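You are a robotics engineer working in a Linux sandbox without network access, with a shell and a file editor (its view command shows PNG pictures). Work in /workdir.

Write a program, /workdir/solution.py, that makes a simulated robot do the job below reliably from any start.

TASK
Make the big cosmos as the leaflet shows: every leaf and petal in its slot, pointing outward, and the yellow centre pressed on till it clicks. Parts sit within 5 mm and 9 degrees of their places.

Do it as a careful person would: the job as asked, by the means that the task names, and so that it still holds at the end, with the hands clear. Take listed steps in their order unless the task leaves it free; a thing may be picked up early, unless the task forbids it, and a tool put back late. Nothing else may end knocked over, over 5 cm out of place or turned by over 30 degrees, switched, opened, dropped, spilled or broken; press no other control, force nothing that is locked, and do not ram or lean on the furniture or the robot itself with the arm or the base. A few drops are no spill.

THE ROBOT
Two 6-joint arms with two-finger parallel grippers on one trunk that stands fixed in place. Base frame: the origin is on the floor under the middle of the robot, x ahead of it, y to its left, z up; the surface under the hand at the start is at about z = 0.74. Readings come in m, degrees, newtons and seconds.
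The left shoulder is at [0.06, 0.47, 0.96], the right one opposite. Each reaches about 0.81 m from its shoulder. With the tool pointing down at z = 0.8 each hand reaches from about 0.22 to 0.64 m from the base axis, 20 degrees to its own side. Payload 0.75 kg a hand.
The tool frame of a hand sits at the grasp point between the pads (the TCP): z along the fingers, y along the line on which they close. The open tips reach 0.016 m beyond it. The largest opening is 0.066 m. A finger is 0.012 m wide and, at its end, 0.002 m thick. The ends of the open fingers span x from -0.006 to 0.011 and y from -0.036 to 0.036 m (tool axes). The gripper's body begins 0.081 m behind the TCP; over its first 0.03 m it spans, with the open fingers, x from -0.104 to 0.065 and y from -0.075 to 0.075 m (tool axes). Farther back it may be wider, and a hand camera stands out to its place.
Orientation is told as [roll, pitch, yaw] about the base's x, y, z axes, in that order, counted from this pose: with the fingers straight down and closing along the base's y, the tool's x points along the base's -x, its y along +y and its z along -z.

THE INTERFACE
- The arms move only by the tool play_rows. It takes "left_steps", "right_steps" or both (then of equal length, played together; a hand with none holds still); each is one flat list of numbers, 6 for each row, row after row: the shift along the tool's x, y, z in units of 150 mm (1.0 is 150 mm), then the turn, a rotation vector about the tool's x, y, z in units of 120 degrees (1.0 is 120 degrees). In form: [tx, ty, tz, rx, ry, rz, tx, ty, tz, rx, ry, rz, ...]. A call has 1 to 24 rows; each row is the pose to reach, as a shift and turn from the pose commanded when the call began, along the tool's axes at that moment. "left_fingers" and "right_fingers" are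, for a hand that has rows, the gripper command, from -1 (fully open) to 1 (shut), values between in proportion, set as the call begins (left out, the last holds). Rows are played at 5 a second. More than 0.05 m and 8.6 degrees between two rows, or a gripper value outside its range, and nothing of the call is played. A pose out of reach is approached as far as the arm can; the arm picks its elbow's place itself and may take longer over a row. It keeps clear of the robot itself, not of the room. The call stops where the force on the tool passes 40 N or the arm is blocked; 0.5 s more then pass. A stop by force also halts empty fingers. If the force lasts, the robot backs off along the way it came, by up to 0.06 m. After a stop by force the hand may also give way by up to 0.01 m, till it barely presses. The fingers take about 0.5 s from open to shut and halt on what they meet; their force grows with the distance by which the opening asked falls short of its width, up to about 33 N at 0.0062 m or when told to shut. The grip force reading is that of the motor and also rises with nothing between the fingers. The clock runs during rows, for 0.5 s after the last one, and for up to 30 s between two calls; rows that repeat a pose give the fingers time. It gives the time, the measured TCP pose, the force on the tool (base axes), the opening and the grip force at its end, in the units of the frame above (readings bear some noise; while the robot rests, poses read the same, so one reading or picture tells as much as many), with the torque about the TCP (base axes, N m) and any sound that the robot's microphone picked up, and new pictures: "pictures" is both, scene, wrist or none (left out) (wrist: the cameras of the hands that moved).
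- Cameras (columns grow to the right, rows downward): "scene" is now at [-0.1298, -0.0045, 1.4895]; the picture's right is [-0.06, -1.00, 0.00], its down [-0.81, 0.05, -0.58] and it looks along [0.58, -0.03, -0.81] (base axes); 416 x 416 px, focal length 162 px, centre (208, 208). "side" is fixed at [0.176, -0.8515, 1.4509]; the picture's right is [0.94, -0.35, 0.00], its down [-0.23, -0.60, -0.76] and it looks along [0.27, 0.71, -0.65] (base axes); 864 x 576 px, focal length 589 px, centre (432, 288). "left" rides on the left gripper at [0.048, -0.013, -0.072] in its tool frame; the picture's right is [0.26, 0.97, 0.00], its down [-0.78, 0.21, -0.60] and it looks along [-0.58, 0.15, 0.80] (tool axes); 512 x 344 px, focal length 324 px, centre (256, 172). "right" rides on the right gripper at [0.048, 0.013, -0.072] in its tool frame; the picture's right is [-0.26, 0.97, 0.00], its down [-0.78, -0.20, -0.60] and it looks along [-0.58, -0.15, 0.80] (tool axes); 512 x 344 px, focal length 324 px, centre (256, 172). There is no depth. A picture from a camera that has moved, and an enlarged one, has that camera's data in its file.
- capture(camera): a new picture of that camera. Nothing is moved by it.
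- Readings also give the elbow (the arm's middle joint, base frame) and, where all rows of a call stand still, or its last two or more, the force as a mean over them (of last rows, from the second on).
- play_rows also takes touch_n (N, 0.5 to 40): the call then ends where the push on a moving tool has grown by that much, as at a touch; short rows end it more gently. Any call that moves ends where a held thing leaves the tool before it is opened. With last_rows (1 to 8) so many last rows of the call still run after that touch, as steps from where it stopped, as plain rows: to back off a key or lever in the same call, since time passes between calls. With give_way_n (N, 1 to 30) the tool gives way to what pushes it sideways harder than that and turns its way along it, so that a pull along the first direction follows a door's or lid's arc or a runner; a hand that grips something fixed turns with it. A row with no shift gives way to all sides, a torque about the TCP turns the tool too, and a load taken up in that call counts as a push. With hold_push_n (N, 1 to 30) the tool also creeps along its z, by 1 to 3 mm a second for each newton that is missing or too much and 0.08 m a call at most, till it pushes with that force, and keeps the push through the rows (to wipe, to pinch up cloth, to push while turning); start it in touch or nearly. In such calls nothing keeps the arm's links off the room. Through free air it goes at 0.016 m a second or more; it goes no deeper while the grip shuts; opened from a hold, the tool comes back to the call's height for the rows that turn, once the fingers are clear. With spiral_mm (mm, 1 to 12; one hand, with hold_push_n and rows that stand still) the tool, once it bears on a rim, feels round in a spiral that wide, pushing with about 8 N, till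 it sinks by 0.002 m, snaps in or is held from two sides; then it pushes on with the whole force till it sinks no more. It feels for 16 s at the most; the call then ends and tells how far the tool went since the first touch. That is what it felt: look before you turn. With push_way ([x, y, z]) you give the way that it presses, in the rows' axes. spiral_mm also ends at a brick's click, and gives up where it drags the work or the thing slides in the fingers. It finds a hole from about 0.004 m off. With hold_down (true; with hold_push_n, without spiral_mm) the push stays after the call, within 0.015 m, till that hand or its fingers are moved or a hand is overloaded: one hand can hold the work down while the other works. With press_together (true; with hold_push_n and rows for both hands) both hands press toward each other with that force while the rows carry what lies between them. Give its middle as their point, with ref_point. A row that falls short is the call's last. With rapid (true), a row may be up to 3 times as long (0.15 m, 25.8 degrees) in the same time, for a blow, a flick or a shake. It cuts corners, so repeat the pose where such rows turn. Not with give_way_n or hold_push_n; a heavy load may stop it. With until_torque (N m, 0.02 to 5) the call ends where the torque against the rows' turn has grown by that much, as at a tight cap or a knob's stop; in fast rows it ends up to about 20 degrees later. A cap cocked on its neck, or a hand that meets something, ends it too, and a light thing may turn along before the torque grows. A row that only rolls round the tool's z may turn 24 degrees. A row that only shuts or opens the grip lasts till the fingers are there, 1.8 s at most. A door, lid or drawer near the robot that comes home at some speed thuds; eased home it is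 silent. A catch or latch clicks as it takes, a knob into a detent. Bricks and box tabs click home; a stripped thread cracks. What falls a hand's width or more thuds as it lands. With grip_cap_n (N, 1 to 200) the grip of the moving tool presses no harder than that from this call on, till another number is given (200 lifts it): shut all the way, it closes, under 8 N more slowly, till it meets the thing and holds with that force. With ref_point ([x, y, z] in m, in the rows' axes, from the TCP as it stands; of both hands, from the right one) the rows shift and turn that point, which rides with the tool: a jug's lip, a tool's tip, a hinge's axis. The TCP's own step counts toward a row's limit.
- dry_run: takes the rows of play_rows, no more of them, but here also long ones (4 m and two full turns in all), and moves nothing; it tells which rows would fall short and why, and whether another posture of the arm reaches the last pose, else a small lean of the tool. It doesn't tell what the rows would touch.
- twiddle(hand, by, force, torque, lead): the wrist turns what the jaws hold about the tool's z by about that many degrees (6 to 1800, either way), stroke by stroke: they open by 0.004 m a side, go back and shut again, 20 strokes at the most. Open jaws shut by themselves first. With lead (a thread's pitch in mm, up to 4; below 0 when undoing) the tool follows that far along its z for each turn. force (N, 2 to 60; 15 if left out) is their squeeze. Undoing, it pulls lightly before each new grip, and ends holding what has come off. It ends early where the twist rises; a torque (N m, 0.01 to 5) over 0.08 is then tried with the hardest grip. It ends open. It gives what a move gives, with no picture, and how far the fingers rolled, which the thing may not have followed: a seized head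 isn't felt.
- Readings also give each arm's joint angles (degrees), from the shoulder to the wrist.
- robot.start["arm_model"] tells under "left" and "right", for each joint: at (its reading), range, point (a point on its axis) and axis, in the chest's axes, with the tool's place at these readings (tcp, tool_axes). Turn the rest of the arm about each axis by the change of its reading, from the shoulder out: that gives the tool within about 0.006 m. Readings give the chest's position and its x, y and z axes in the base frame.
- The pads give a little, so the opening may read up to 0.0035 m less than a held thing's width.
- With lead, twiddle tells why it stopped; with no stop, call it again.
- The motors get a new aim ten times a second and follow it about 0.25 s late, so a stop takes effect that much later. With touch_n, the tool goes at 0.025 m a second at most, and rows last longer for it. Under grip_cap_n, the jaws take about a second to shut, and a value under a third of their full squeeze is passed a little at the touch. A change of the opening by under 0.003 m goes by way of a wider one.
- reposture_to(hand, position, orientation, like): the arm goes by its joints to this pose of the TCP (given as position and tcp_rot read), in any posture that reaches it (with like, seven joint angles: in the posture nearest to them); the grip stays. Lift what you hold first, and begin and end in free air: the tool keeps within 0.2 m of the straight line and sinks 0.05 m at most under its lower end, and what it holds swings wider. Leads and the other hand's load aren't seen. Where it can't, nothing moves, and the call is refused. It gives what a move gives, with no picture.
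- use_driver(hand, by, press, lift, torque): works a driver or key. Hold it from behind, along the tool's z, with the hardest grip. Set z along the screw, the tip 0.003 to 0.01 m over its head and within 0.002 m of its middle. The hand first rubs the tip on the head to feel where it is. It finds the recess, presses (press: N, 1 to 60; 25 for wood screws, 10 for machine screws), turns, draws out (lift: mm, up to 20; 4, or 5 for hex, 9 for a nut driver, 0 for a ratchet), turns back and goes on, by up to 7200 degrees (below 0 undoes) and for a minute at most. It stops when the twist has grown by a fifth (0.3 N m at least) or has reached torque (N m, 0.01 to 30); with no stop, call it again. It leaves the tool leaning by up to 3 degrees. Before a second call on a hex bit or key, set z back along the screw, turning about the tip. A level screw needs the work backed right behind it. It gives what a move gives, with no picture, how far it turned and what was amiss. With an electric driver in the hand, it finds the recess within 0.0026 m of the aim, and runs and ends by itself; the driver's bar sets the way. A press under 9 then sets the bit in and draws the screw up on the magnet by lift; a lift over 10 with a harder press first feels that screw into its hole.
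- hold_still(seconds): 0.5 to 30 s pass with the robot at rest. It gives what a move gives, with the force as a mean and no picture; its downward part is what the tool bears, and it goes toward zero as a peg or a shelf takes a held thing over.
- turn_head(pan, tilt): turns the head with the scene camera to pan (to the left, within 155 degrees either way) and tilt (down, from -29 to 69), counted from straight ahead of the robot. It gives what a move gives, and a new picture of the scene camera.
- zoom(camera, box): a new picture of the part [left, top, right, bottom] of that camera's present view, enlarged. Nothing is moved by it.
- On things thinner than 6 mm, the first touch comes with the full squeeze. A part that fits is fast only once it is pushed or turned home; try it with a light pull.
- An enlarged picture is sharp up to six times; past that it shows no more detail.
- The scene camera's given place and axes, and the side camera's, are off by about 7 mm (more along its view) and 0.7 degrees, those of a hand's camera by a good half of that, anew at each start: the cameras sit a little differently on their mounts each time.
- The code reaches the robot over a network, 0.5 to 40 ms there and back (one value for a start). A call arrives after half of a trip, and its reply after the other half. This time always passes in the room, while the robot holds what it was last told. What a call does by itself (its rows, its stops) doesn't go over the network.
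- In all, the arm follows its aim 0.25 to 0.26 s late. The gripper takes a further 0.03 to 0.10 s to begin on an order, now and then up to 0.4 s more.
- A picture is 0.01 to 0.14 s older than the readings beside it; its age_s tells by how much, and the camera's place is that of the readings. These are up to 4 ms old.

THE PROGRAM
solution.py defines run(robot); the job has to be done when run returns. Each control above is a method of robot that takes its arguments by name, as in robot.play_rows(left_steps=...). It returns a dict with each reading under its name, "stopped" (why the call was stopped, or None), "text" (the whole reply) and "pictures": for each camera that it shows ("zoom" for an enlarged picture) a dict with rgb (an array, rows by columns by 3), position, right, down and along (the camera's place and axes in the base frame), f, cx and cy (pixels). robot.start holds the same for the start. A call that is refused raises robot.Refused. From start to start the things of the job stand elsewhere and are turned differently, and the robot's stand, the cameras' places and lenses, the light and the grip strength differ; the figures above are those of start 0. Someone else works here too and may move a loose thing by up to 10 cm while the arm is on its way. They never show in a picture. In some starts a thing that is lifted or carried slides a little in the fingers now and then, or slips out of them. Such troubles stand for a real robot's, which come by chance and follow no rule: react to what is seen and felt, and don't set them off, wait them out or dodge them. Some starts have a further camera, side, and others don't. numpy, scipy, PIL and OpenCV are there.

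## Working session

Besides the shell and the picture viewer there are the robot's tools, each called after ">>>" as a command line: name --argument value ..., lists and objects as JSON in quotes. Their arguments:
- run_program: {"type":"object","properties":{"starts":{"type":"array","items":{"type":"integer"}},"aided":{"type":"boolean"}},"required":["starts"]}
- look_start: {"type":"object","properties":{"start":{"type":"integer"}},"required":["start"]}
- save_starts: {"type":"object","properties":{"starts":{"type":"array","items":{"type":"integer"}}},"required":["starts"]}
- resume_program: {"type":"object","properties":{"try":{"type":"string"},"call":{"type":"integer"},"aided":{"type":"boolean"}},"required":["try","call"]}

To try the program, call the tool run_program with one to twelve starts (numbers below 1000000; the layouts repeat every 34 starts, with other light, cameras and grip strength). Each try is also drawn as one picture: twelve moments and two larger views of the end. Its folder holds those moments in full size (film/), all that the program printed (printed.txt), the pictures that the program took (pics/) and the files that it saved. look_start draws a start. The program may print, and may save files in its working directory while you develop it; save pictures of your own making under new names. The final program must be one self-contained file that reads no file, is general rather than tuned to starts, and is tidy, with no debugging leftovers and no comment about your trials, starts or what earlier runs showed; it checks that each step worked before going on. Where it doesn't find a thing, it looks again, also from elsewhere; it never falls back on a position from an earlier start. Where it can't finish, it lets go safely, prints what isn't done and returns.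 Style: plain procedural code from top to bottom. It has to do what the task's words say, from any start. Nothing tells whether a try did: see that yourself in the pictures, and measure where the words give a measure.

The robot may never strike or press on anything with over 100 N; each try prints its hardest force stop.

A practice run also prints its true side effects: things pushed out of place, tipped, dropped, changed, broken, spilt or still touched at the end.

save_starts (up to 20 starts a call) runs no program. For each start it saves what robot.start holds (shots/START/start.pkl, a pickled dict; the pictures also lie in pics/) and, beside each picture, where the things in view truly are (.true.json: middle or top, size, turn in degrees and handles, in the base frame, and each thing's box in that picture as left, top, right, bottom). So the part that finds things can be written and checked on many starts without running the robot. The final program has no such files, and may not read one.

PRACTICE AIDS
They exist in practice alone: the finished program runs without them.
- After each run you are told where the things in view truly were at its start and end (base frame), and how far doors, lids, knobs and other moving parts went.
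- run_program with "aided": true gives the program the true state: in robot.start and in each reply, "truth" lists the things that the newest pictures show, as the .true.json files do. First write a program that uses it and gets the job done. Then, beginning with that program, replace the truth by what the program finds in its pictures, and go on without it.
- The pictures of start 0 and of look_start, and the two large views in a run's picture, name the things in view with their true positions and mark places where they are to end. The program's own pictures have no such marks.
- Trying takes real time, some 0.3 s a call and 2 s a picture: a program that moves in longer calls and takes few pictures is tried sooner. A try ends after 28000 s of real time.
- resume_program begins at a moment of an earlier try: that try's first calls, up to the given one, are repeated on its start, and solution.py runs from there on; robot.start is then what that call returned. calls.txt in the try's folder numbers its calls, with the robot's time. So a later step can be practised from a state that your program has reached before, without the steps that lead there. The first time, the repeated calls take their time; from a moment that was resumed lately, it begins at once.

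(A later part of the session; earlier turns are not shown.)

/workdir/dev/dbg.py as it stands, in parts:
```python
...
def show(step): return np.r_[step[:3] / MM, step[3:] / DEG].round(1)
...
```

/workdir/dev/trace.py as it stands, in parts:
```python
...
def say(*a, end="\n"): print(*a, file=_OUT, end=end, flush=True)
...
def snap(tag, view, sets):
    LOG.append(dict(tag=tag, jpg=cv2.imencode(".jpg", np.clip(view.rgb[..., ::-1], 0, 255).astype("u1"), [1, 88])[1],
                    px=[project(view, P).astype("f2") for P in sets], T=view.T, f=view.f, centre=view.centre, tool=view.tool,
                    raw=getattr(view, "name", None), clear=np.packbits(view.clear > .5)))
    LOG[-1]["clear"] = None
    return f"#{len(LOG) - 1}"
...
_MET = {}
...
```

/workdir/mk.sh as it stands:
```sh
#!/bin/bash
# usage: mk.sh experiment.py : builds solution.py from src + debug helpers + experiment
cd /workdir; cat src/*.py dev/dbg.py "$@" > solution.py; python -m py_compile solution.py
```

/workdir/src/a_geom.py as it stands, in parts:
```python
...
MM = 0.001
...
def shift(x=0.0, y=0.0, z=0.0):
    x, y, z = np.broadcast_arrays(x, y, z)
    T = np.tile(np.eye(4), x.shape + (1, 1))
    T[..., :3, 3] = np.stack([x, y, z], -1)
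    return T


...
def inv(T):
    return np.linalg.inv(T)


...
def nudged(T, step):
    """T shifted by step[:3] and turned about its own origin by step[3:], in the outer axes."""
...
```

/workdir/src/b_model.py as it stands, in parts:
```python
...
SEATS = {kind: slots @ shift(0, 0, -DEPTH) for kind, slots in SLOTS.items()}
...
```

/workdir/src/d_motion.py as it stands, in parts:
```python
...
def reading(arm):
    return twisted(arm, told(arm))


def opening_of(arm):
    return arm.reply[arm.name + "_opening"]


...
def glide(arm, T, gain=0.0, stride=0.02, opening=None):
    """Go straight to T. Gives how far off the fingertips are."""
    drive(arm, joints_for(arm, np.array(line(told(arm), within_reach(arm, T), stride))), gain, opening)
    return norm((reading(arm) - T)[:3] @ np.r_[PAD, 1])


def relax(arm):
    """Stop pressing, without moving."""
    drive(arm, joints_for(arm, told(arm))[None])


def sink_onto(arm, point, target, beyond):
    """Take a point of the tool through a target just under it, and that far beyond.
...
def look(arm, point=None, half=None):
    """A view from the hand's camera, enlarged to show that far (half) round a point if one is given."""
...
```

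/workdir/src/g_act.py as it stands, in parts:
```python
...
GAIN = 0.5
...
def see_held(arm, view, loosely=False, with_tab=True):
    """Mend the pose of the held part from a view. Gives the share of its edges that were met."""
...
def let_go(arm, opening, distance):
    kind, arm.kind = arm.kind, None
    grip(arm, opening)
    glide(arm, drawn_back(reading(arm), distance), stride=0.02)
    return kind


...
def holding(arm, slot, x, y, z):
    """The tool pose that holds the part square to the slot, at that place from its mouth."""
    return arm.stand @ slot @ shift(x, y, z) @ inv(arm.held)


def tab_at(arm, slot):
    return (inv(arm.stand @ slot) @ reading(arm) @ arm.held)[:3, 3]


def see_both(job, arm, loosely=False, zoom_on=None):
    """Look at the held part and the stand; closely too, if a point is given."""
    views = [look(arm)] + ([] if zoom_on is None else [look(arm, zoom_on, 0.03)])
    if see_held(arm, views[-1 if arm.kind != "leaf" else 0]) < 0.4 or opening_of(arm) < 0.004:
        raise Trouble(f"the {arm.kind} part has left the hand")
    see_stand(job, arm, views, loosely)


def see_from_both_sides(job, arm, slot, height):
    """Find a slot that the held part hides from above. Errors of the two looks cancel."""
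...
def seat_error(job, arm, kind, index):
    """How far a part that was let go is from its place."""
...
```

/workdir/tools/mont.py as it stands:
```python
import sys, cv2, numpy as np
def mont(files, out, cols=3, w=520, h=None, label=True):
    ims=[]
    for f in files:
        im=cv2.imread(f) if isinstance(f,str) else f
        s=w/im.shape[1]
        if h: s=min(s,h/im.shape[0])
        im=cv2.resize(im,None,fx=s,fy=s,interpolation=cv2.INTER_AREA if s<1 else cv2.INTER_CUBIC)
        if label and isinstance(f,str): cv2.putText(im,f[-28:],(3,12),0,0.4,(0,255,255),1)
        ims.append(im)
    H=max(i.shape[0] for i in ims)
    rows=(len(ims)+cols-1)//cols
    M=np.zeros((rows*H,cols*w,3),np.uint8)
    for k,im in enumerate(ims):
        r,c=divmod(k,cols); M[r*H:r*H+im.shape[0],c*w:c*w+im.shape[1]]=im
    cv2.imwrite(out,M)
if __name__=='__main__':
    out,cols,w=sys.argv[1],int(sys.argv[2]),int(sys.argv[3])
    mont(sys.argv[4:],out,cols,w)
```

```bash
cd /workdir; cat dev/trace.py dev/dbg.py; cat tools/brief.py tools/sl.py tools/ed.py
```

```text
# ---- development tracing (not part of the final program)
import traceback
_T0 = time.time(); _OUT = open("dev.txt", "w"); _JOB = []; _LAST = []
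def say(*a, end="\n"): print(*a, file=_OUT, end=end, flush=True)
def _simt(): return max(a.reply["time_s"] for a in _JOB[0].arms) if _JOB else 0
def snap(tag, view, sets):
    LOG.append(dict(tag=tag, jpg=cv2.imencode(".jpg", np.clip(view.rgb[..., ::-1], 0, 255).astype("u1"), [1, 88])[1],
                    px=[project(view, P).astype("f2") for P in sets], T=view.T, f=view.f, centre=view.centre, tool=view.tool,
                    raw=getattr(view, "name", None), clear=np.packbits(view.clear > .5)))
    LOG[-1]["clear"] = None
    return f"#{len(LOG) - 1}"
def _wrap(name, after=None, before=None):
    f = globals()[name]
    def g(*a, **k):
        c = before(*a, **k) if before else None
        r = f(*a, **k)
        if after: after(r, c, *a, **k)
        return r
    globals()[name] = g
_MET = {}
_wrap("look", lambda r, c, *a: _LAST.append(r) or _LAST.__delitem__(slice(0, -2)))
_wrap("fit_part", lambda r, c, *a, **k: _MET.update(part=r[1], P=r[0], kind=a[1]))
_wrap("fit_stand", lambda r, c, *a, **k: _MET.update(stand=r[1], S=r[0]))
_wrap("track_stand", lambda r, c, *a, **k: _MET.update(track=r[1]))
_wrap("find_parts", lambda r, c, *a, **k: _MET.update(found=[round(s, 2) for _, s in r]))
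def _head(text):
    say(f"\n[{time.time() - _T0:.0f}s/{_simt():.0f}] {text}", end=" ")
def _stock(r, c, job, view):
    _JOB[:] = [job]
    _head("SURVEY " + snap("survey", view, [carry(job.stand, stand_edges(job.filled, (inv(job.stand) @ view.T)[:3, 3])[0])] + [outline(view, p.kind, p.pose) for p in job.parts]))
    say("stand", (job.stand[:2, 3] / MM).round(), round(heading(job.stand) / DEG), " ".join(f"{p.kind[:2]}{p.score:.2f}" for p in job.parts), end="")
    LOG[-1]["job"] = pickle.dumps({k: v for k, v in vars(job).items() if k not in ("robot", "arms", "failed", "fixed")})
_wrap("take_stock", _stock)
def _g(G): return f"{np.degrees(np.arctan2(-G[0, 2], -G[2, 2])):.0f}{'f' if G[1, 1] < 0 else ''}{(G @ shift(*PAD))[:3, 3] / MM}"
_wrap("take", before=lambda job, p: _head(f"TAKE {p.arm.name} {p.part.kind} {(p.part.pose[:2, 3] / MM).round()} tilt{np.degrees(np.arccos(p.part.pose[2, 2])):.0f} grip {_g(GRIPS[p.part.kind].poses[p.grip])} askew{norm(gap(p.pose, GRIPS[p.part.kind].poses[p.grip])[3:]) / DEG:.0f} cost{p.cost:.2f} w{norm(wrist_of(p.arm, p.part.pose @ p.pose)):.3f}"))
_wrap("see_part", lambda r, c, job, arm, part: say("see", snap("see", _LAST[-1], [outline(_LAST[-1], part.kind, r)]), _MET["found"], show(gap(nudged(part.pose, arm.offset) @ HEAD, r @ HEAD)).round(), end=" "))
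_wrap("follow_part", lambda r, c, arm, kind, T, *a: say("fol", snap("follow", _LAST[-1], [outline(_LAST[-1], kind, r)]), round(_MET["part"], 2), show(gap(T @ HEAD, r @ HEAD)).round(), end=" "))
_wrap("close_in", lambda r, c, arm, T: say("at", show(gap(reading(arm), T))[:3], end=" "))
_wrap("grip", lambda r, c, arm, o: o == 0 and say(f"shut{r / MM:.1f}", end=" "))
_wrap("see_held", lambda r, c, arm, view, loosely=False, with_tab=True: say("held", snap("held", view, [outline(view, arm.kind, view.tool @ arm.held)]), round(r, 2), _g(inv(arm.held)) if loosely else "", "d", show(gap(c, arm.held))[[0, 1, 2, 4]], LOG[-1].update(prior=c, held=arm.held, kind=arm.kind, opening=opening_of(arm), tint=arm.tint) or "", end=" "), lambda arm, *a, **k: arm.held)
def _stand(r, c, job, arm, views, loosely=False):
    for v in views: n = snap("stand", v, [carry(_MET["S"], stand_edges(job.filled, (inv(_MET["S"]) @ v.T)[:3, 3])[0])] + ([outline(v, arm.kind, v.tool @ arm.held)] if arm.kind else []))
    say("stand", n, round(r, 2), f"tr{_MET['track']:.2f}" if loosely else "", show(gap(c, arm.stand))[[0, 1, 2, 5]], f"tw{arm.twist[3:] / DEG}" if loosely else "", end=" ")
_wrap("see_stand", _stand, lambda job, arm, *a, **k: stand_for(job, arm))
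_wrap("set_down", lambda r, c, job, arm: say((job.parts[-1].pose[:3, 3] / MM).round(), round(heading(job.parts[-1].pose) / DEG), end=""), lambda job, arm: _head("SET DOWN"))
_wrap("slide_stand", before=lambda job: _head(f"SLIDE to {(job.goal[:2, 3] / MM).round()} {heading(job.goal) / DEG:.0f}"))
_wrap("insert", before=lambda job, arm, i, spin: _head(f"INSERT {arm.kind} {i} w{norm(wrist_of(arm, job.stand @ SEATS[arm.kind][i] @ spin @ inv(arm.held))):.3f}"))
def _push(arm, slot, n): _MET["slot"] = slot; say("\n    PUSH from", tab_at(arm, slot) / MM, _truth(arm, slot), end=" ")
def _truth(arm, slot):
    if "truth" not in arm.reply: return ""
    tr = arm.robot.capture(camera="scene")["truth"]; S = [true_pose(t) for t in tr if t["name"] == "flower stand"]
    P = [inv(S[0] @ slot) @ true_pose(t) for t in tr if S and KIND.get(t["name"]) == arm.kind]
    return "T" + str(show(gap(np.eye(4), min(P, key=lambda T: norm(T[:3, 3]))))) if P else ""
_wrap("push_in", lambda r, c, arm, slot, n: say("=>", r, tab_at(arm, slot) / MM, _truth(arm, slot), end=" "), _push)
_wrap("sink_onto", lambda r, c, arm, *a: say("sunk", tab_at(arm, _MET["slot"]) / MM, f"{(arm.reply['time_s'] - c) / .7 - 1.3:.0f}x", end=" "), lambda arm, *a: arm.reply["time_s"])
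_wrap("seat_error", lambda r, c, job, arm, kind, i: say("SEAT", snap("seat", _LAST[-1], [outline(_LAST[-1], kind, _MET["P"])]), round(_MET["part"], 2), show(r), end=""))
def _played(r, c, arm, aims, *a, **k):
    t = [l for l in arm.reply["text"].split("\n") if not l.startswith(("time_s", "left_", "right_", "chest", "head")) and "allow a turn" not in l]
    qa, qr = joints_for(arm, aims[-1]), joints_for(arm, told(arm))
    if t or abs(qa - qr - SAG).max() > 3 * DEG: say("\n      [[", t, "aim", qa / DEG, "lag", (qa - qr) / DEG, "sag", arm.sag / DEG, "]]", end=" ")
_wrap("play", _played)
def _trouble(self, *a):
    Exception.__init__(self, *a)
    say("\n  !!", *a, _MET.get("found"), {k: round(v, 2) for k, v in _MET.items() if k in ("part", "stand", "track")}, snap("trouble", _LAST[-1], []) if _LAST else "", end="")
Trouble.__init__ = _trouble
_run = run
_step = step
LIMIT = dict(steps=999, secs=1700)
def step(job):
    LIMIT["steps"] -= 1
    if LIMIT["steps"] < 0 or time.time() - _T0 > LIMIT["secs"] or phase_of(job) == LIMIT.get("phase"): raise SystemError("limit")
    _step(job)
def run(robot):
    try: _run(robot)
    except SystemError: pass
    except BaseException: say(traceback.format_exc()); raise
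    finally: _head("END"); save()


import pickle, time
np.set_printoptions(precision=1, suppress=True, linewidth=170)
LOG = []
KIND = {"large petal": "large", "small petal": "small", "crepe leaf": "leaf"}
def show(step): return np.r_[step[:3] / MM, step[3:] / DEG].round(1)
def true_pose(t):
    if t["name"] == "flower stand": return shift(t["centre"][0], t["centre"][1], TABLE + STAND_H) @ turn("z", t["yaw"] * DEG)
    return shift(*t["centre"]) @ turn("z", t["yaw"] * DEG) @ turn("y", t["tilt"] * DEG) @ shift(-(t["size"][0] / 2 - HALF_X), 0, -t["size"][2] / 2)
def save(name="log.pkl"): pickle.dump(LOG, open(name, "wb"))
def paint(view, sets, k=1.5):
    im = cv2.resize(np.clip(view.rgb[..., ::-1], 0, 255).astype("u1"), None, fx=k, fy=k, interpolation=cv2.INTER_CUBIC)
    for P, c in zip(sets, [(255, 0, 0), (0, 255, 255), (0, 0, 255), (0, 255, 0), (255, 255, 0)] * 19):
        for u in np.clip(project(view, P) * k, -9999, 9999): cv2.circle(im, (int(u[0]), int(u[1])), 1, c, -1)
    return im
def outline(view, kind, T): return carry(T, part_edges(kind, (inv(T) @ view.T)[:3, 3])[0])
import sys,glob,re
# brief.py run : one short line per try, plus troubles
for d in sorted(glob.glob(f'/workdir/runs/{sys.argv[1]}*')):
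    try: t=open(d+'/dev.txt').read()
    except: print(d,'no log'); continue
    steps=re.split(r'\n(?=\[\d+s/)',t); o=[]
    for s in steps:
        m=re.match(r'\[(\d+)s/(\d+)\] (\w+) ?(\S*) ?(\S*)',s)
        if not m: continue
        k=m[3]; last=m
        c={'SURVEY':'V','SET':'d','SLIDE':'S','END':'.'}.get(k) or (m[4][0]+m[5][:2] if k=='TAKE' else 'I'+'x'*s.count('=> False') if k=='INSERT' else k)
        if k=='TAKE' and 'shut' not in s: c+='?'
        o.append(c+''.join('\n   !'+x[:70]+' '+y+'\n  ' for x,y in re.findall(r'!! ([^\[{]*).*?(#\d+)',s))+('~' if '[[ ["' in s or "[[ ['" in s else ''))
    print(d.split('/')[-1],f'{last[1]}s/{last[2]}',' '.join(o))
    if 'Traceback' in t: print(t[t.index('Traceback'):][-900:])
import sys,pickle,cv2,numpy as np,glob
sys.path.insert(0,'/workdir/tools')
from mont import mont
# usage: sl.py run selection(tags, numbers or a:b) cols width [x]
L=pickle.load(open(glob.glob(f'/workdir/runs/{sys.argv[1]}*/log.pkl')[0],'rb')); sel=sys.argv[2].split(','); ims=[]
for i,e in enumerate(L):
    if any((':' in s and int(s.split(':')[0])<=i<int(s.split(':')[1])) or s==e['tag'] or s==str(i) for s in sel):
        im=cv2.imdecode(e['jpg'],1); k=int(sys.argv[4])/im.shape[1]; im=cv2.resize(im,None,fx=k,fy=k,interpolation=cv2.INTER_CUBIC)
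        if len(sys.argv)<6:
            for P,c in zip(e['px'],[(255,0,0),(0,255,255),(0,0,255),(0,255,0),(255,255,0)]*9):
                for u in np.clip(np.nan_to_num(P.astype('f4'))*k,-9999,9999): cv2.circle(im,(int(u[0]),int(u[1])),1,c,-1)
        cv2.putText(im,f"{i} {e['tag']}",(4,18),0,.6,(0,255,255),2); ims.append(im)
mont(ims,'/workdir/tmp/a.png',int(sys.argv[3]),int(sys.argv[4]))
def sub(path, old, new, cnt=1):
    path='/workdir/'+path; s=open(path).read(); assert s.count(old)>=1,(path,old)
    assert cnt!=1 or s.count(old)==1,('many',path,old)
    open(path,'w').write(s.replace(old,new))
def redef(path, name, new):
    """replace top-level function name by new text"""
    import re
    path='/workdir/'+path; s=open(path).read(); a=s.index('\ndef '+name+'(')+1
    m=re.search(r'\n\n\n|\Z',s[a:]); b=a+m.start()
    tail=s[b:] if s[b:].strip() else '\n'
    open(path,'w').write((s[:a]+new.strip('\n')+tail) if new.strip() else s[:a].rstrip('\n')+tail)
```

```bash
cd /workdir; python tools/brief.py 022; ls runs/022_start0; ls dev
```

```text
022_start0 1245s/792 V S V rle I rle Ix lla d rsm d S V S V lla I lla Ixx d lla I lla I lla I lla I lla Ix lla I lla I rsm Ixxx .
022_start1 1224s/783 V rle?
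   !the stand is not where it was seen  #1
   V S V rle I lle? lle d lle Ixx lsm d lla d lla? lsm d S V lla I lla I lla I lla Ix lla I lla d lla I lla d lla? lla I lla
   !the large part is not in the hand as it should be  #174
   V .
022_start2 1207s/796 V S V rle Ix rle d lle I lla d S V lla Ix lla I lla I lla I lla Ix lla I lla I
   !the stand is not where it was seen  #138
   V I lla
   !the large part is not in the hand as it should be  #152
   V lla I S V lsm I rsm .
022_start3 1208s/792 V rle Ixxxxx rle d lle Ixx lla d lla d S V lla I lla I
   !the large part does not sit well  #123
  ~ V lla I lla I lla I lla I lla I
   !no large part can be taken as things stand  #185
   V S V lla I S V .
022_start5 752s/501 V S V rle?
   !the stand is not where it was seen  #4
   V S V rle I
   !no leaf part can be taken as things stand  #26
   V lla? lla d lsm d S V rle d lle?
   !the leaf part was lost from sight  #45
   V lle? lle?
   !the leaf part was lost from sight  #49
   V lle?
   !something is in the left hand's way  #54
   V rle?
   !the leaf part is not where it was seen  #56
   V .
line 1756, in step
    _step(job)
    ~~~~~^^^^^
  File "solution.py", line 1641, in step
    pick = next_pick(job)
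  File "solution.py", line 1296, in next_pick
    job.goal = choose_goal(job, True)
               ~~~~~~~~~~~^^^^^^^^^^^
  File "solution.py", line 1239, in choose_goal
    goals, costs = job.stand[None], goal_costs(job, job.stand[None], stuck) + 9 * must_move
                                    ~~~~~~~~~~^^^^^^^^^^^^^^^^^^^^^^^^^^^^^
  File "solution.py", line 1231, in goal_costs
    cost = phase_cost(job, kind, goals, ground)
  File "solution.py", line 1261, in phase_cost
    only, slots = (near & ~near[:, ::-1]).sum(0), (costs.min(-1) < 0.3).sum(-1)
                          ^^^^^^^^^^^^^^
TypeError: ufunc 'invert' not supported for the input types, and the inputs could not be safely coerced to any supported types according to the casting rule ''safe''


[752s/501] END 
022_start6 1211s/801 V S V S V rle d rle I
   !no leaf part can be taken as things stand  #28
   V S V
   !no leaf part can be taken as things stand  #33
   V S V
   !no leaf part can be taken as things stand  #38
   V S V rle? rle?
   !the leaf part was lost from sight  #45
   V rle? rle d lle I lla d lla d S V lla I lla I lla I lla I .
calls.txt
dev.txt
film
film.png
log.pkl
pics
printed.txt
solution.py
act0.py
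cal1.py
cal10.py
cal2.pkl
cal2.py
cal3.py
cal4.py
cal5.py
cal6.py
cal7.py
cal8.pkl
cal8.py
cal9.pkl
cal9.py
dbg.py
e1.py
e10.py
e11.py
e12.py
e2.py
e3.py
e4.py
e5.py
e6.py
e7.py
e8.py
e9.py
fr.py
kin.py
lib0.py
lim.py
log9b.pkl
off.py
part_G.pkl
part_L.pkl
part_S.pkl
t1.py
t2.py
t3.py
t_plan.py
t_survey.py
trace.py
tw.py
tw2.py
```

View /workdir/start0/pics/000_side.png

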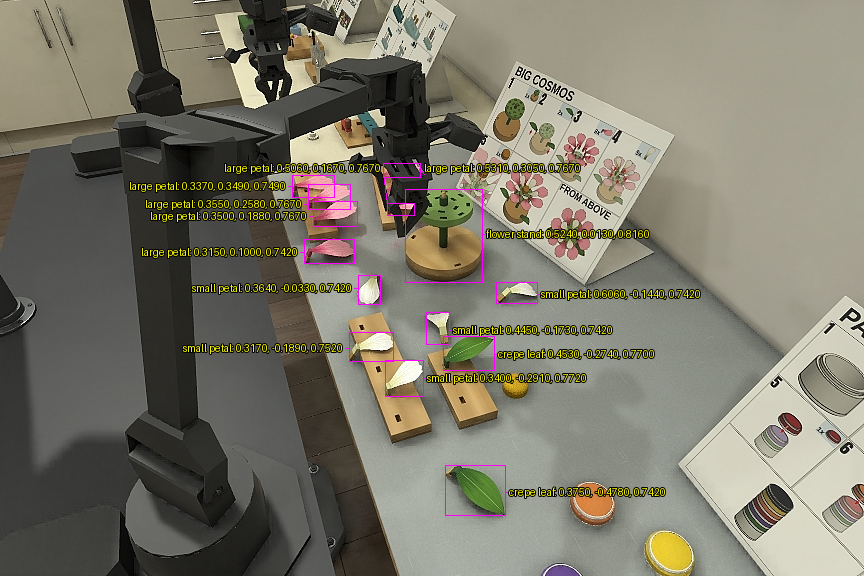

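```bash
cd /workdir; cut -c1-420 runs/022_start0/dev.txt | grep -v '^$' | head -80
```

```text
[52s/9] SURVEY #0 stand [522.   6.] -68 le1.00 le0.96 la0.99 la0.97 la0.95 la0.94 la0.93 la0.92 la0.90 la0.89 sm1.01 sm1.00 sm0.95 sm0.92 sm0.81 ce0.88
[60s/9] SLIDE to [478. -59.] -57 stand #1 0.96 tr2.38 [ 0.3  9.5 -1.2  0. ] tw[2.8 0.1 1.9] stand #2 0.91 tr1.61 [-2.1  2.4  0.5  0.2] tw[ 2.7 -0.1  2. ] at [ 0.4  0.7 -0.2] shut15.5 
[131s/58] SURVEY #3 stand [478. -59.] -51 le1.00 le0.93 la1.00 la0.98 la0.95 la0.95 la0.94 la0.93 la0.91 la0.89 sm1.00 sm1.00 sm0.95 sm0.90 sm0.88 ce0.87
[133s/58] TAKE right leaf [ 413. -284.] tilt3 grip 12f[33.  0. 37.] askew0 cost0.01 w0.477 see #4 [0.89] [ 6.  1.  2.  2.  1. -0.] fol #5 0.91 [-2. -3. -3. -0.  0. -0.] fol #6 0.9 [-0.  0. -0. -0. -0.  0.] at [-0.3  0.7 -1. ] shut39.1 held #7 0.85 12f[33.5  0.1 37. ] d [-0.8 -0.4 -1.  -0.4]  
[160s/94] INSERT leaf 1 w0.565 held #8 0.85  d [ 0.2  0.  -0.   0.1]  stand #9 0.95 tr2.20 [-1.7  2.4  2.5  0.1] tw[3.1 0.2 2.1] held #10 0.87  d [-0.1 -0.   0.  -0.1]  stand #12 0.96  [-0.2 -0.3  0.5 -0.2]  held #13 0.87  d [ 0. -0. -0. -0.]  stand #14 0.96  [ 0.2  0.3 -0.3  0. ]  
    PUSH from [ 0.9  0.1 10.1] T[-0.5  1.3 11.7  0.   1.  -0. ] sunk [ 0.4  0.4 -3.3] 5x held #15 0.9  d [-0.1 -0.   0.  -0.1]  held #16 0.9  d [ 0. -0. -0.  0.]  held #17 0.88  d [-0.2  0.  -0.1 -0.2]  => True [  0.8  -1.  -13.4] T[  0.   -0.2 -12.3  -0.    1.    1. ] stand #18 0.86  [ 0.5  0.2  0.1 -0.5]  SEAT #19 0.93 [ 0.5  0.1  1.2 -0.8  3.5 -0.2]
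[199s/120] TAKE right leaf [ 350. -448.] tilt34 grip 5f[33.  0. 37.] askew0 cost0.11 w0.403 see #20 [0.96] [ 3.  2.  2.  2.  1. -0.] fol #21 0.92 [-8. -2. -6. -1.  0.  0.] fol #22 0.93 [-0.  0.  0. -0. -0. -0.] at [0.4 0.  0.3] shut39.2 held #23 0.88 5f[33.6  0.4 36. ] d [-0.6  0.2 -0.5  0.1]  
[219s/139] INSERT leaf 0 w0.547 held #24 0.88  d [-0.  -0.   0.1 -0.1]  stand #25 0.95 tr2.36 [ 0.3 -2.  -1.3 -0.1] tw[ 3.1 -0.   2.1] held #26 0.9  d [-0.  0. -0. -0.]  stand #28 0.95  [ 0.4 -0.3  0.5  0. ]  held #29 0.9  d [ 0.1  0.  -0.   0.1]  stand #30 0.9  [ 0.2 -0.  -0.8  0. ]  
    PUSH from [ 3.3  0.8 11.2] T[ 2.2  1.8 12.   0.   0.   0. ] sunk [0.3 1.7 0.6] 6x held #31 0.9  d [-0.3  0.  -0.2 -0.3]  held #32 0.9  d [-6.4  0.2 -4.8 -7.9]  => False [-1.   3.   0.7] T[-2.5  3.1  1.9 -0.  10.   0. ] held #33 0.9  d [-1.7 -0.1 -1.6 -2.3]  stand #35 0.84  [-0.1  0.1  2.  -0.1]  held #36 0.9  d [-0.1  0.   0.  -0.1]  stand #37 1.0  [ 0.3  0.1 -0.9  0. ]  
    PUSH from [ 1.9  0.7 11.3] T[ 1.1 -0.1 11.7 -0.   1.   0. ] sunk [ 0.1  0.1 -3.4] 1x held #38 0.9  d [-0.   0.  -0.1 -0.1]  held #39 0.9  d [ 0. -0.  0.  0.]  held #40 0.81  d [-3.   0.3 -3.1 -4. ]  => True [ -0.1   0.7 -12.7] T[ -1.3   1.2 -12.7  -0.    5.    0. ] stand #41 0.98  [-0.2  0.5  1.1 -0. ]  SEAT #42 0.93 [-0.1  0.4  1.   0.2  3.4 -0.2]
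[276s/168] TAKE left large [259.  89.] tilt28 grip -24[-2.  0. 20.] askew0 cost1.02 w0.442 stand #43 0.91 tr2.28 [ 2.3 10.5  1.6  0. ] tw[ 0.5 -0.8  1.4] see #44 [1.0] [ 4. -2. -3.  0. -2.  1.] fol #45 0.94 [-0.  0.  0. -0.  0. -0.] fol #46 0.92 [ 0. -0. -1.  0. -0.  0.] at [-0.8 -0.4  0.4] shut10.7 held #47 0.87 -24[-0.5  0.  19.5] d [ 0.2  0.1 -0.6 -0.4]  
[320s/201] SET DOWN [325. 450. 741.] 0
[341s/213] TAKE right small [379. -10.] tilt48 grip -14[-2.4  0.  20. ] askew16 cost1.43 w0.435 see #48 [1.0, 0.32] [ 5.  5.  3. -1.  5. -0.] fol #49 0.93 [-3.  1.  0.  1. -2. -0.] fol #50 0.88 [-0.  2. -1. -0. -0.  0.] at [ 0.4 -0.3 -0.6] shut11.0 held #51 0.57 -15[-3.4  0.  21. ] d [-0.7  0.2  0.8 -1.1]  
[372s/238] SET DOWN [ 300. -425.  742.] 60
[394s/252] SLIDE to [337. -22.] -57 stand #52 0.91 tr2.55 [ 4.5 12.   0.3 -7.7] tw[3.  0.4 2. ] stand #53 0.96 tr2.13 [ 1.1 -1.5 -0.6 -0.1] tw[3.  0.2 2.1] at [ 0.4 -1.1 -2.3] shut15.6 
[460s/284] SURVEY #54 stand [349. -18.] -73 la0.98 la0.95 la0.95 la0.94 la0.92 la0.89 la0.88 la0.85 sm1.01 sm0.98 sm0.97 sm0.96 sm0.88 ce0.89
[462s/284] SLIDE to [334. -21.] -176 stand #55 0.98 tr2.72 [ 1.4 -0.6  5.4 -0. ] tw[3.2 0.2 2. ] stand #56 0.96 tr2.29 [ 0.7 -2.8 -3.9 -0.1] tw[ 3.2 -0.   2. ] at [-0.2 -0.5 -0.2] shut15.4 
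[544s/331] SURVEY #57 stand [332. -20.] -176 la0.95 la0.94 la0.93 la0.92 la0.91 la0.90 la0.89 la0.84 sm1.00 sm0.97 sm0.95 sm0.94 sm0.88 ce0.88
[547s/331] TAKE left large [456. 167.] tilt4 grip -24[-2.  0. 20.] askew0 cost0.07 w0.435 see #58 [0.92] [ 1. -2. -2. -1. -1.  0.] fol #59 0.95 [ 1.  1. -0.  1.  1. -0.] fol #60 0.97 [ 1. -0. -1.  0. -0.  0.] at [-0.2  1.1 -0.3] shut10.6 held #61 0.81 -21[-3.9 -1.2 23.1] d [-1.8  1.3  3.7 -2.5]  
[584s/368] INSERT large 3 w0.541 held #62 0.79  d [ 2.3 -1.2 -4.1  1. ]  stand #63 0.98 tr2.06 [-2.5  0.   2.4  0.3] tw[ 0.7 -0.7  1.7] held #64 0.76  d [ 0.9 -0.  -0.1  2.8]  stand #66 0.97  [-0.8 -0.6  0.2 -0.1]  
    PUSH from [-1.1  1.3  7.4] T[ 0.2  1.5  9.2 -0.   1.   3. ] sunk [-0.2 -0.5 -2.4] 1x held #67 0.36  d [ 0.1 -0.  -0.2  0.5]  => True [  1.2   0.3 -15.3] T[  0.1   0.1 -12.8  -0.    1.    3. ] stand #68 0.95  [ 0.8  0.1 -0.1 -0.1]  SEAT #69 0.96 [-1.   0.3  0.   0.5  3.5  0.1]
[621s/386] TAKE left large [481. 304.] tilt4 grip -24[-2.  0. 20.] askew0 cost0.08 w0.381 see #70 [0.87, 0.36] [-0. -0.  1.  2.  0.  0.] fol #71 0.94 [ 1. -0. -2. -2. -0. -0.] fol #72 1.0 [ 1. -0. -2.  0. -0.  0.] at [0.2 1.  0. ] shut10.9 held #73 0.87 -21[-2.9 -0.3 22.9] d [-0.8  1.   3.4 -2.8]  
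[644s/403] INSERT large 5 w0.580 held #74 0.77  d [ 0.1 -0.2 -0.5  0.1]  stand #75 0.93 tr2.14 [-0.2  0.4  0.2  0.5] tw[ 0.4 -0.6  1.6] held #76 0.8  d [ 1.8 -0.7 -3.3  6.4]  stand #78 0.94  [ 0.3 -0.4  0.2 -0.2]  
    PUSH from [-2.1  1.1  8.8] T[-1.1  1.7 12.   0.   2.  -0. ] sunk [0.7 0.8 2.3] 2x => False [-0.7  0.2 -1.3] T[-3.3  0.4  7.5  0.   4.  -0. ] held #79 0.8  d [ 0.1 -0.1 -0.2  0. ]  stand #81 0.7  [-0.7 -1.   0.3 -0.1]  
    PUSH from [ 0.1  0.1 10.3] T[-3.3  0.4 18.5  0.   4.  -0. ] sunk [ 0.7  1.5 -1.8] 3x held #82 0.36  d [-1.4  2.2 -6.7  1.2]  => False [-1.5  2.3 -8.2] T[-3.7  0.4 -4.7  0.   5.  -0. ] 
[689s/426] SET DOWN [400. 300. 741.] 60
[706s/437] TAKE left large [301. 183.] tilt4 grip -24[-2.  0. 20.] askew0 cost0.09 w0.329 see #83 [0.93, 0.43] [-2. -3.  1.  0. -1.  0.] fol #84 0.95 [ 2.  4.  0. -1.  1. -0.] fol #85 0.96 [ 1. -0. -1. -0. -0.  0.] at [-0.1 -0.5  0.4] shut10.7 held #86 0.76 -23[-2.9 -0.2 19.4] d [-1.3  0.3  0.2 -0.8]  
[732s/454] INSERT large 4 w0.555 held #87 0.86  d [ 0.5 -0.2 -0.7  0.2]  stand #88 0.97 tr2.14 [ 0.6  2.2 -0.1  0.2] tw[ 0.7 -0.2  1.7] held #89 0.8  d [ 1.2 -0.1 -0.6  3.3]  stand #91 0.96  [-0.5 -1.1 -0.3 -0. ]  
    PUSH from [-0.6  0.8  9.5] T[ 0.3  1.1 12.2 -0.   1.   1. ] sunk [-0.6  0.3 -2.5] 2x held #92 0.56  d [-4.7 -0.1 -0.4 -0.7]  => True [  4.   -1.  -12.6] T[-2.6 -0.8 -8.2 -0.   3.   1. ] stand #93 0.99  [ 0.7  0.3 -0.1  0.1]  SEAT #94 0.5 [ 2.   0.  -1.9  0.8 -1.2  0.2]
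[766s/472] TAKE left large [493. 372.] tilt4 grip -24[-2.  0. 20.] askew0 cost0.11 w0.371 see #95 [0.94] [-2. -0.  8.  2.  5.  0.] fol #96 0.94 [ 1. -0. -8. -2. -4. -0.] fol #97 0.97 [ 1. -1. -1. -0. -0.  0.] at [-0.1  0.  -0.1] shut10.5 held #98 0.9 -25[ 0.4  0.5 17.8] d [ 1.5  0.1 -3.1  0.9]  
[787s/488] INSERT large 1 w0.563 held #99 0.82  d [ 0.1 -0.4 -0.1 -0.2]  stand #100 0.93 tr2.33 [-1.4 -0.3  0.1 -0.4] tw[ 0.4 -0.7  1.9] held #101 0.78  d [-0.9  1.2  3.1  2.9]  stand #103 0.77  [-0.2  0.6  0.5  0.2]  
    PUSH from [1.  1.3 6.5] T[ 0.7  1.6 10.2 -0.   1.   0. ] sunk [-0.7 -0.3 -2.8] 2x held #104 0.68  d [-3.7 -1.7 -3.6 -0.5]  => True [  2.4  -1.  -10.1] T[-3.3  1.  -3.9 -0.   6.  -0. ] stand #105 0.98  [ 0.2 -0.9  0.  -0.1]  SEAT #106 0.91 [-1.8 -0.5  0.1 -2.1  3.4  0.2]
[821s/508] TAKE left large [400. 300.] tilt27 grip -24[-2.  0. 20.] askew0 cost0.11 w0.382 see #107 [0.78] [ 1. -0. 14. -7.  3.  4.] fol #108 0.99 [ -1.  -2. -12.   7.  -3.   1.] fol #109 0.93 [ 0.  1. -2.  1. -0. -0.] at [-0.1 -1.1  0.1] shut11.0 held #110 0.81 -24[-0.3  0.1 20.3] d [ 0.6 -0.1 -0.3  0.1]  
[845s/528] INSERT large 2 w0.535 held #111 0.81  d [ 0.3 -0.1 -0.5  0.2]  stand #112 0.9 tr1.63 [ 0.1 -0.1 -1.1 -0.1] tw[ 0.4 -0.9  1.9] held #113 0.8  d [ 0.8 -0.2 -1.5  3.6]  stand #115 0.68  [-0.2  0.1 -0.3  0.1]  
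    PUSH from [-1.2  0.2  7.3] T[-0.1  0.8  9.   0.   2.  -0. ] sunk [-0.1  0.2 -1.7] 2x held #116 0.68  d [-2.9 -0.9 -2.8  2.5]  => True [  3.8  -1.4 -10.4] T[ -0.5  -0.1 -10.8   0.    1.   -0. ] stand #117 0.89  [-0.6 -2.2  0.7  1.2]  SEAT #118 0.96 [-1.1  0.2 -0.   0.7  3.4  0.3]
[882s/550] TAKE left large [281. 343.] tilt20 grip -14[-2.4  0.  20. ] askew0 cost0.29 w0.284 see #119 [0.8] [ 1.  1. -4.  4. -1.  1.] fol #120 0.89 [-0.  0.  5. -4. -1. -0.] fol #121 0.9 [-0. -1. -0. -0.  0.  0.] at [ 0.9 -0.   0.6] shut10.7 held #122 0.89 -13[-3.  -0.2 19.7] d [-0.   0.3  0.5 -0.8]  
[900s/566] INSERT large 0 w0.576 held #123 0.93  d [ 0.  -0.1 -0.1 -0. ]  stand #124 0.99 tr2.36 [0.4 0.2 0.8 0.5] tw[ 0.4 -0.7  1.9] held #125 0.68  d [0.7 0.1 1.4 5.2]  stand #127 0.96  [-0.3  0.3  0.  -0.1]  
    PUSH from [ 0.5 -0.9  4.1] T[ 1.9 -0.4  7.5  0.   0.   0. ] sunk [ 0.3 -0.   1.4] 2x held #128 0.52  d [-1.   0.4 -0.8 -5.3]  => True [  0.9   0.7 -12.2] T[-3.  -0.  -2.7  0.   5.   0. ] stand #129 0.94  [ 0.4  0.4  0.7 -0.1]  SEAT #130 0.93 [-1.3 -0.2 -0.4  0.1  3.3  0.1]
[937s/588] TAKE left large [307. 253.] tilt1 grip -14[-2.4  0.  20. ] askew0 cost0.30 w0.294 see #131 [0.96] [-1. -0.  1.  1.  3.  1.] fol #132 0.95 [ 1.  2. -1. -2.  1. -0.] fol #133 0.99 [ 0. -0. -1.  0. -0.  0.] at [ 0.4  0.2 -0.2] shut10.8 held #134 0.93 -15[-1.1  0.5 18.2] d [ 1.4 -0.1 -2.4  1. ]  
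[964s/612] INSERT large 6 w0.579 held #135 0.96  d [ 0.4 -0.1 -0.9  0.4]  stand #136 0.99 tr1.88 [ 0.3 -0.3 -0.7  0.1] tw[ 0.7 -0.4  1.9] held #137 0.8  d [ 1.2  0.  -0.3  2.9]  stand #139 0.93  [ 0.2 -0.1  0.3  0. ]  
    PUSH from [0.4 0.1 5.3] T[ 2.2  0.5  6.  -0.   2.   0. ] sunk [-0.2 -0.7  0.3] 4x => False [-2.3 -0.5 -1.5] T[-0.5 -0.1  0.2 -0.   1.   0. ] held #140 0.76  d [-0.1  0.1  0.2  0.2]  stand #142 0.94  [-0.3  0.1 -0.3 -0.1]  
    PUSH from [-0.1  0.3  8.2] T[ 1.6  0.6 10.2 -0.   1.   0. ] sunk [-0.6 -0.2 -0.2] 5x held #143 0.52  d [-0.2  0.  -0.2 -0. ]  => True [ -1.1   0.2 -13.1] T[  0.6   0.7 -11.8  -0.    1.    0. ] stand #144 0.99  [0.2 0.3 0.4 0.1]  SEAT #145 0.97 [-1.4  0.1  0.6 -0.3  3.8  0. ]
[1013s/641] TAKE left large [469. 236.] tilt3 grip -14[-2.4  0.  20. ] askew0 cost0.31 w0.436 see #146 [0.95] [-2. -2.  8.  2.  4.  1.] fol #147 0.98 [ 1. -0. -6. -1. -3. -0.] fol #148 1.0 [ 1. -0. -1. -0. -1. -0.] at [-0.1  0.2 -0.6] shut11.0 held #149 0.96 -15[-1.5  0.1 18.5] d [ 0.4  0.4 -2.3  0.6]  
[1032s/659] INSERT large 7 w0.582 
      [[ [] aim [-58.2  51.6  29.8  -5.1 100.  156.5] lag [ 0.2 -2.5  3.9 -0.4 -2.4 -0.3] sag [ 0.  -0.3  0.1 -0.2 -1.  -0.4] ]] held #150 1.0  d [ 0.8 -0.3 -1.2  0.6]  stand #151 0.97 tr1.95 [-1.1  0.1 -0.4 -0. ] tw[ 0.3 -0.1  1.9] held #152 0.64  d [-0.4 -0.   0.7 -0.2]  stand #154 0.93  [ 0.8 -0.1  0.6 -0.1]  
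    PUSH from [ 1.9 -1.9  5.7] T[ 3.3 -1.8  7.5  0.   0.   1. ] sunk [ 0.3  0.2 -0.3] 7x held #155 0.56  d [0.1 0.  0.  0.1]  => True [  0.4  -0.3 -14.2] T[  0.1  -0.7 -11.8  -0.    1.    0. ] stand #156 0.9  [-0.7  1.   0.2 -0.1]  SEAT #157 0.99 [-1.6 -0.6  0.6 -0.4  3.6 -0.2]
[1078s/686] TAKE left large [319. 452.] tilt31 grip -14[-2.4  0.  20. ] askew0 cost0.36 w0.332 see #158 [0.92] [ 2.  3.  2. -6. -0.  4.] fol #159 0.92 [-0.  0. -4.  0. -2. -0.] fol #160 0.95 [ 1. -0. -2.  0. -1. -0.] at [ 0.5 -0.3  0.3] shut10.6 held #161 1.0 -16[-1.3  0.4 16.4] d [ 1.  -0.4 -3.4  1.8]  
[1100s/706] INSERT large 5 w0.576 held #162 0.93  d [ 0.   0.  -0.2  0.3]  stand #163 0.96 tr1.69 [-0.4 -0.  -0.6 -0.2] tw[ 0.5 -0.4  1.9] held #164 0.72  d [0.2 0.  0.2 0.9]  stand #166 0.98  [ 0.2 -0.8 -0.5 -0.1]  
    PUSH from [-0.7  0.8  7.4] T[ 0.2  0.7 10.2  0.   1.  -0. ] sunk [-0.7 -0.1 -1. ] 4x held #167 0.6  d [-0.3  0.1 -0.  -0.8]  => True [ -0.3  -0.1 -14.2] T[ -0.5   0.1 -10.8   0.    1.   -0. ] stand #168 0.93  [-0.4  1.2  0.3  0.3]  SEAT #169 0.99 [-1.1 -0.4  0.  -0.1  3.5  0.2]
[1142s/726] TAKE right small [ 312. -302.] tilt5 grip -14[-2.4  0.  20. ] askew0 cost0.05 w0.285 see #170 [0.97, 0.32] [-1. -3.  1.  2. -2.  2.] fol #171 0.91 [ 2.  4.  2.  1.  0. -0.] fol #172 0.95 [-0.  0. -0.  0. -0.  0.] at [-0.6 -1.2 -0.4] shut10.9 held #173 0.89 -14[-0.4 -0.3 20.4] d [ 1.4 -0.4 -0.3 -0.1]  
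[1171s/753] INSERT small 3 w0.515 held #174 0.95  d [ 0.5  0.4 -1.   1.5]  stand #175 0.98 tr1.54 [-1.4 -3.8 -0.5  0.8] tw[ 2.8 -0.2  2.9] held #176 0.76  d [0.1 0.  0.  1. ]  stand #178 0.87  [-0.7  0.7 -0.5 -0.1]  
    PUSH from [ 0.7 -0.9  9. ] T[ 1.5 -1.8  9.4 -0.   1.   1. ] sunk [ 0.5 -0.1  1.7] 1x => False [ 3.4 -0.1  1.6] T[ 2.8 -0.8  2.9 -0.   2.   1. ] held #179 0.8  d [ 0.5  0.1 -0.1  1.4]  stand #181 1.0  [-0.4  0.3  0.1  0. ]  
    PUSH from [-0.6 -1.   7.8] T[ 0.7 -1.9  8.4  0.   1.  -0. ] sunk [-0.3 -0.8  1.4] 5x => False [ 1.6 -0.7  1.5] T[ 0.5 -1.   3.9 -0.   2.   1. ] held #182 0.76  d [-0.   0.   0.1  0.2]  stand #184 0.89  [ 0.1  0.1 -0.3  0.1]  
    PUSH from [ 0.2 -0.1 12.5] T[ 0.  -0.1 13.9 -0.   2.   1. ] sunk [ 1.4 -0.1  1.4] 6x => False [ 5.8 -0.3  1.2] T[ 5.  -0.7  1.9 -0.   2.   1. ] held #185 0.8  d [ 1.9  0.2 -1.2  4.3]  stand #187 0.94  [ 0.1 -0.1  0.4  0.1]  
    PUSH from [-0.9 -0.4 13.2] T[ 0.5 -1.  12.9 -0.   2.   1. ] sunk [-2.2 -0.  -7. ] 1x held #188 0.81  d [-0.6  1.4 -0.5  3.5]  => True [  0.6   2.4 -12.3] T[  0.5  -1.  -12.1  -0.    2.    1. ] stand #189 1.0  [ 0.1  0.9  0.  -0.1]  SEAT #190 0.96 [-1.   0.5  1.1  1.2  2.6  0.3]
[1245s/792] END 
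```

```bash
cd /workdir; cat > dev/e13.py <<'EOF'
def phase_of(job): return None if job.filled["centre"].all() else "centre"
def _txt(arm): return [l for l in arm.reply["text"].split("\n") if not l.startswith(("time_s", "chest", "head", "left_" if arm.name == "right" else "right_")) and "joint" not in l and "elbow" not in l]
def press_on(job, arm, slot):
    glide(arm, holding(arm, slot, 0, 0, 0.03), GAIN)
    see_both(job, arm, zoom_on=(arm.stand @ slot)[:3, 3])
    see_from_both_sides(job, arm, slot, 0.02)
    for height in (0.016, 0.008):
        glide(arm, holding(arm, slot, 0, 0, height), GAIN)
        see_both(job, arm)
    say("\n keys", list(arm.reply.keys()), tab_at(arm, slot) / MM)
    _MET["slot"] = slot
    sink_onto(arm, arm.held[:3, 3], (arm.stand @ slot @ shift(0, 0, -0.002))[:3, 3], 0.005)
    for depth in (0.008, 0.012, 0.016, 0.02, 0.025, 0.03, 0.035):
        glide(arm, holding(arm, slot, 0, 0, -depth), stride=0.003)
        say("\n", depth, tab_at(arm, slot) / MM, _txt(arm))
        see_held(arm, look(arm))
        if "click" in arm.reply["text"]: break
    relax(arm)
    let_go(arm, opening_of(arm) + 0.012, 0.04)
    job.filled["centre"][0] = True
    say(show(seat_error(job, arm, "centre", 0)))
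    like = reading(arm)
    for lean in (25, 50):
        glide(arm, arm.stand @ shift(0, 0, 0.03) @ inv(arm.stand @ shift(0,0,0.03)) @ nudged(like, np.r_[0, 0, 0.02, like[:3, 1] * 0]))
        snap("end", look(arm, (arm.stand @ SEATS["centre"][0])[:3, 3], 0.04), [])
EOF
./mk.sh dev/trace.py dev/e13.py
```

```text
(no output)
```

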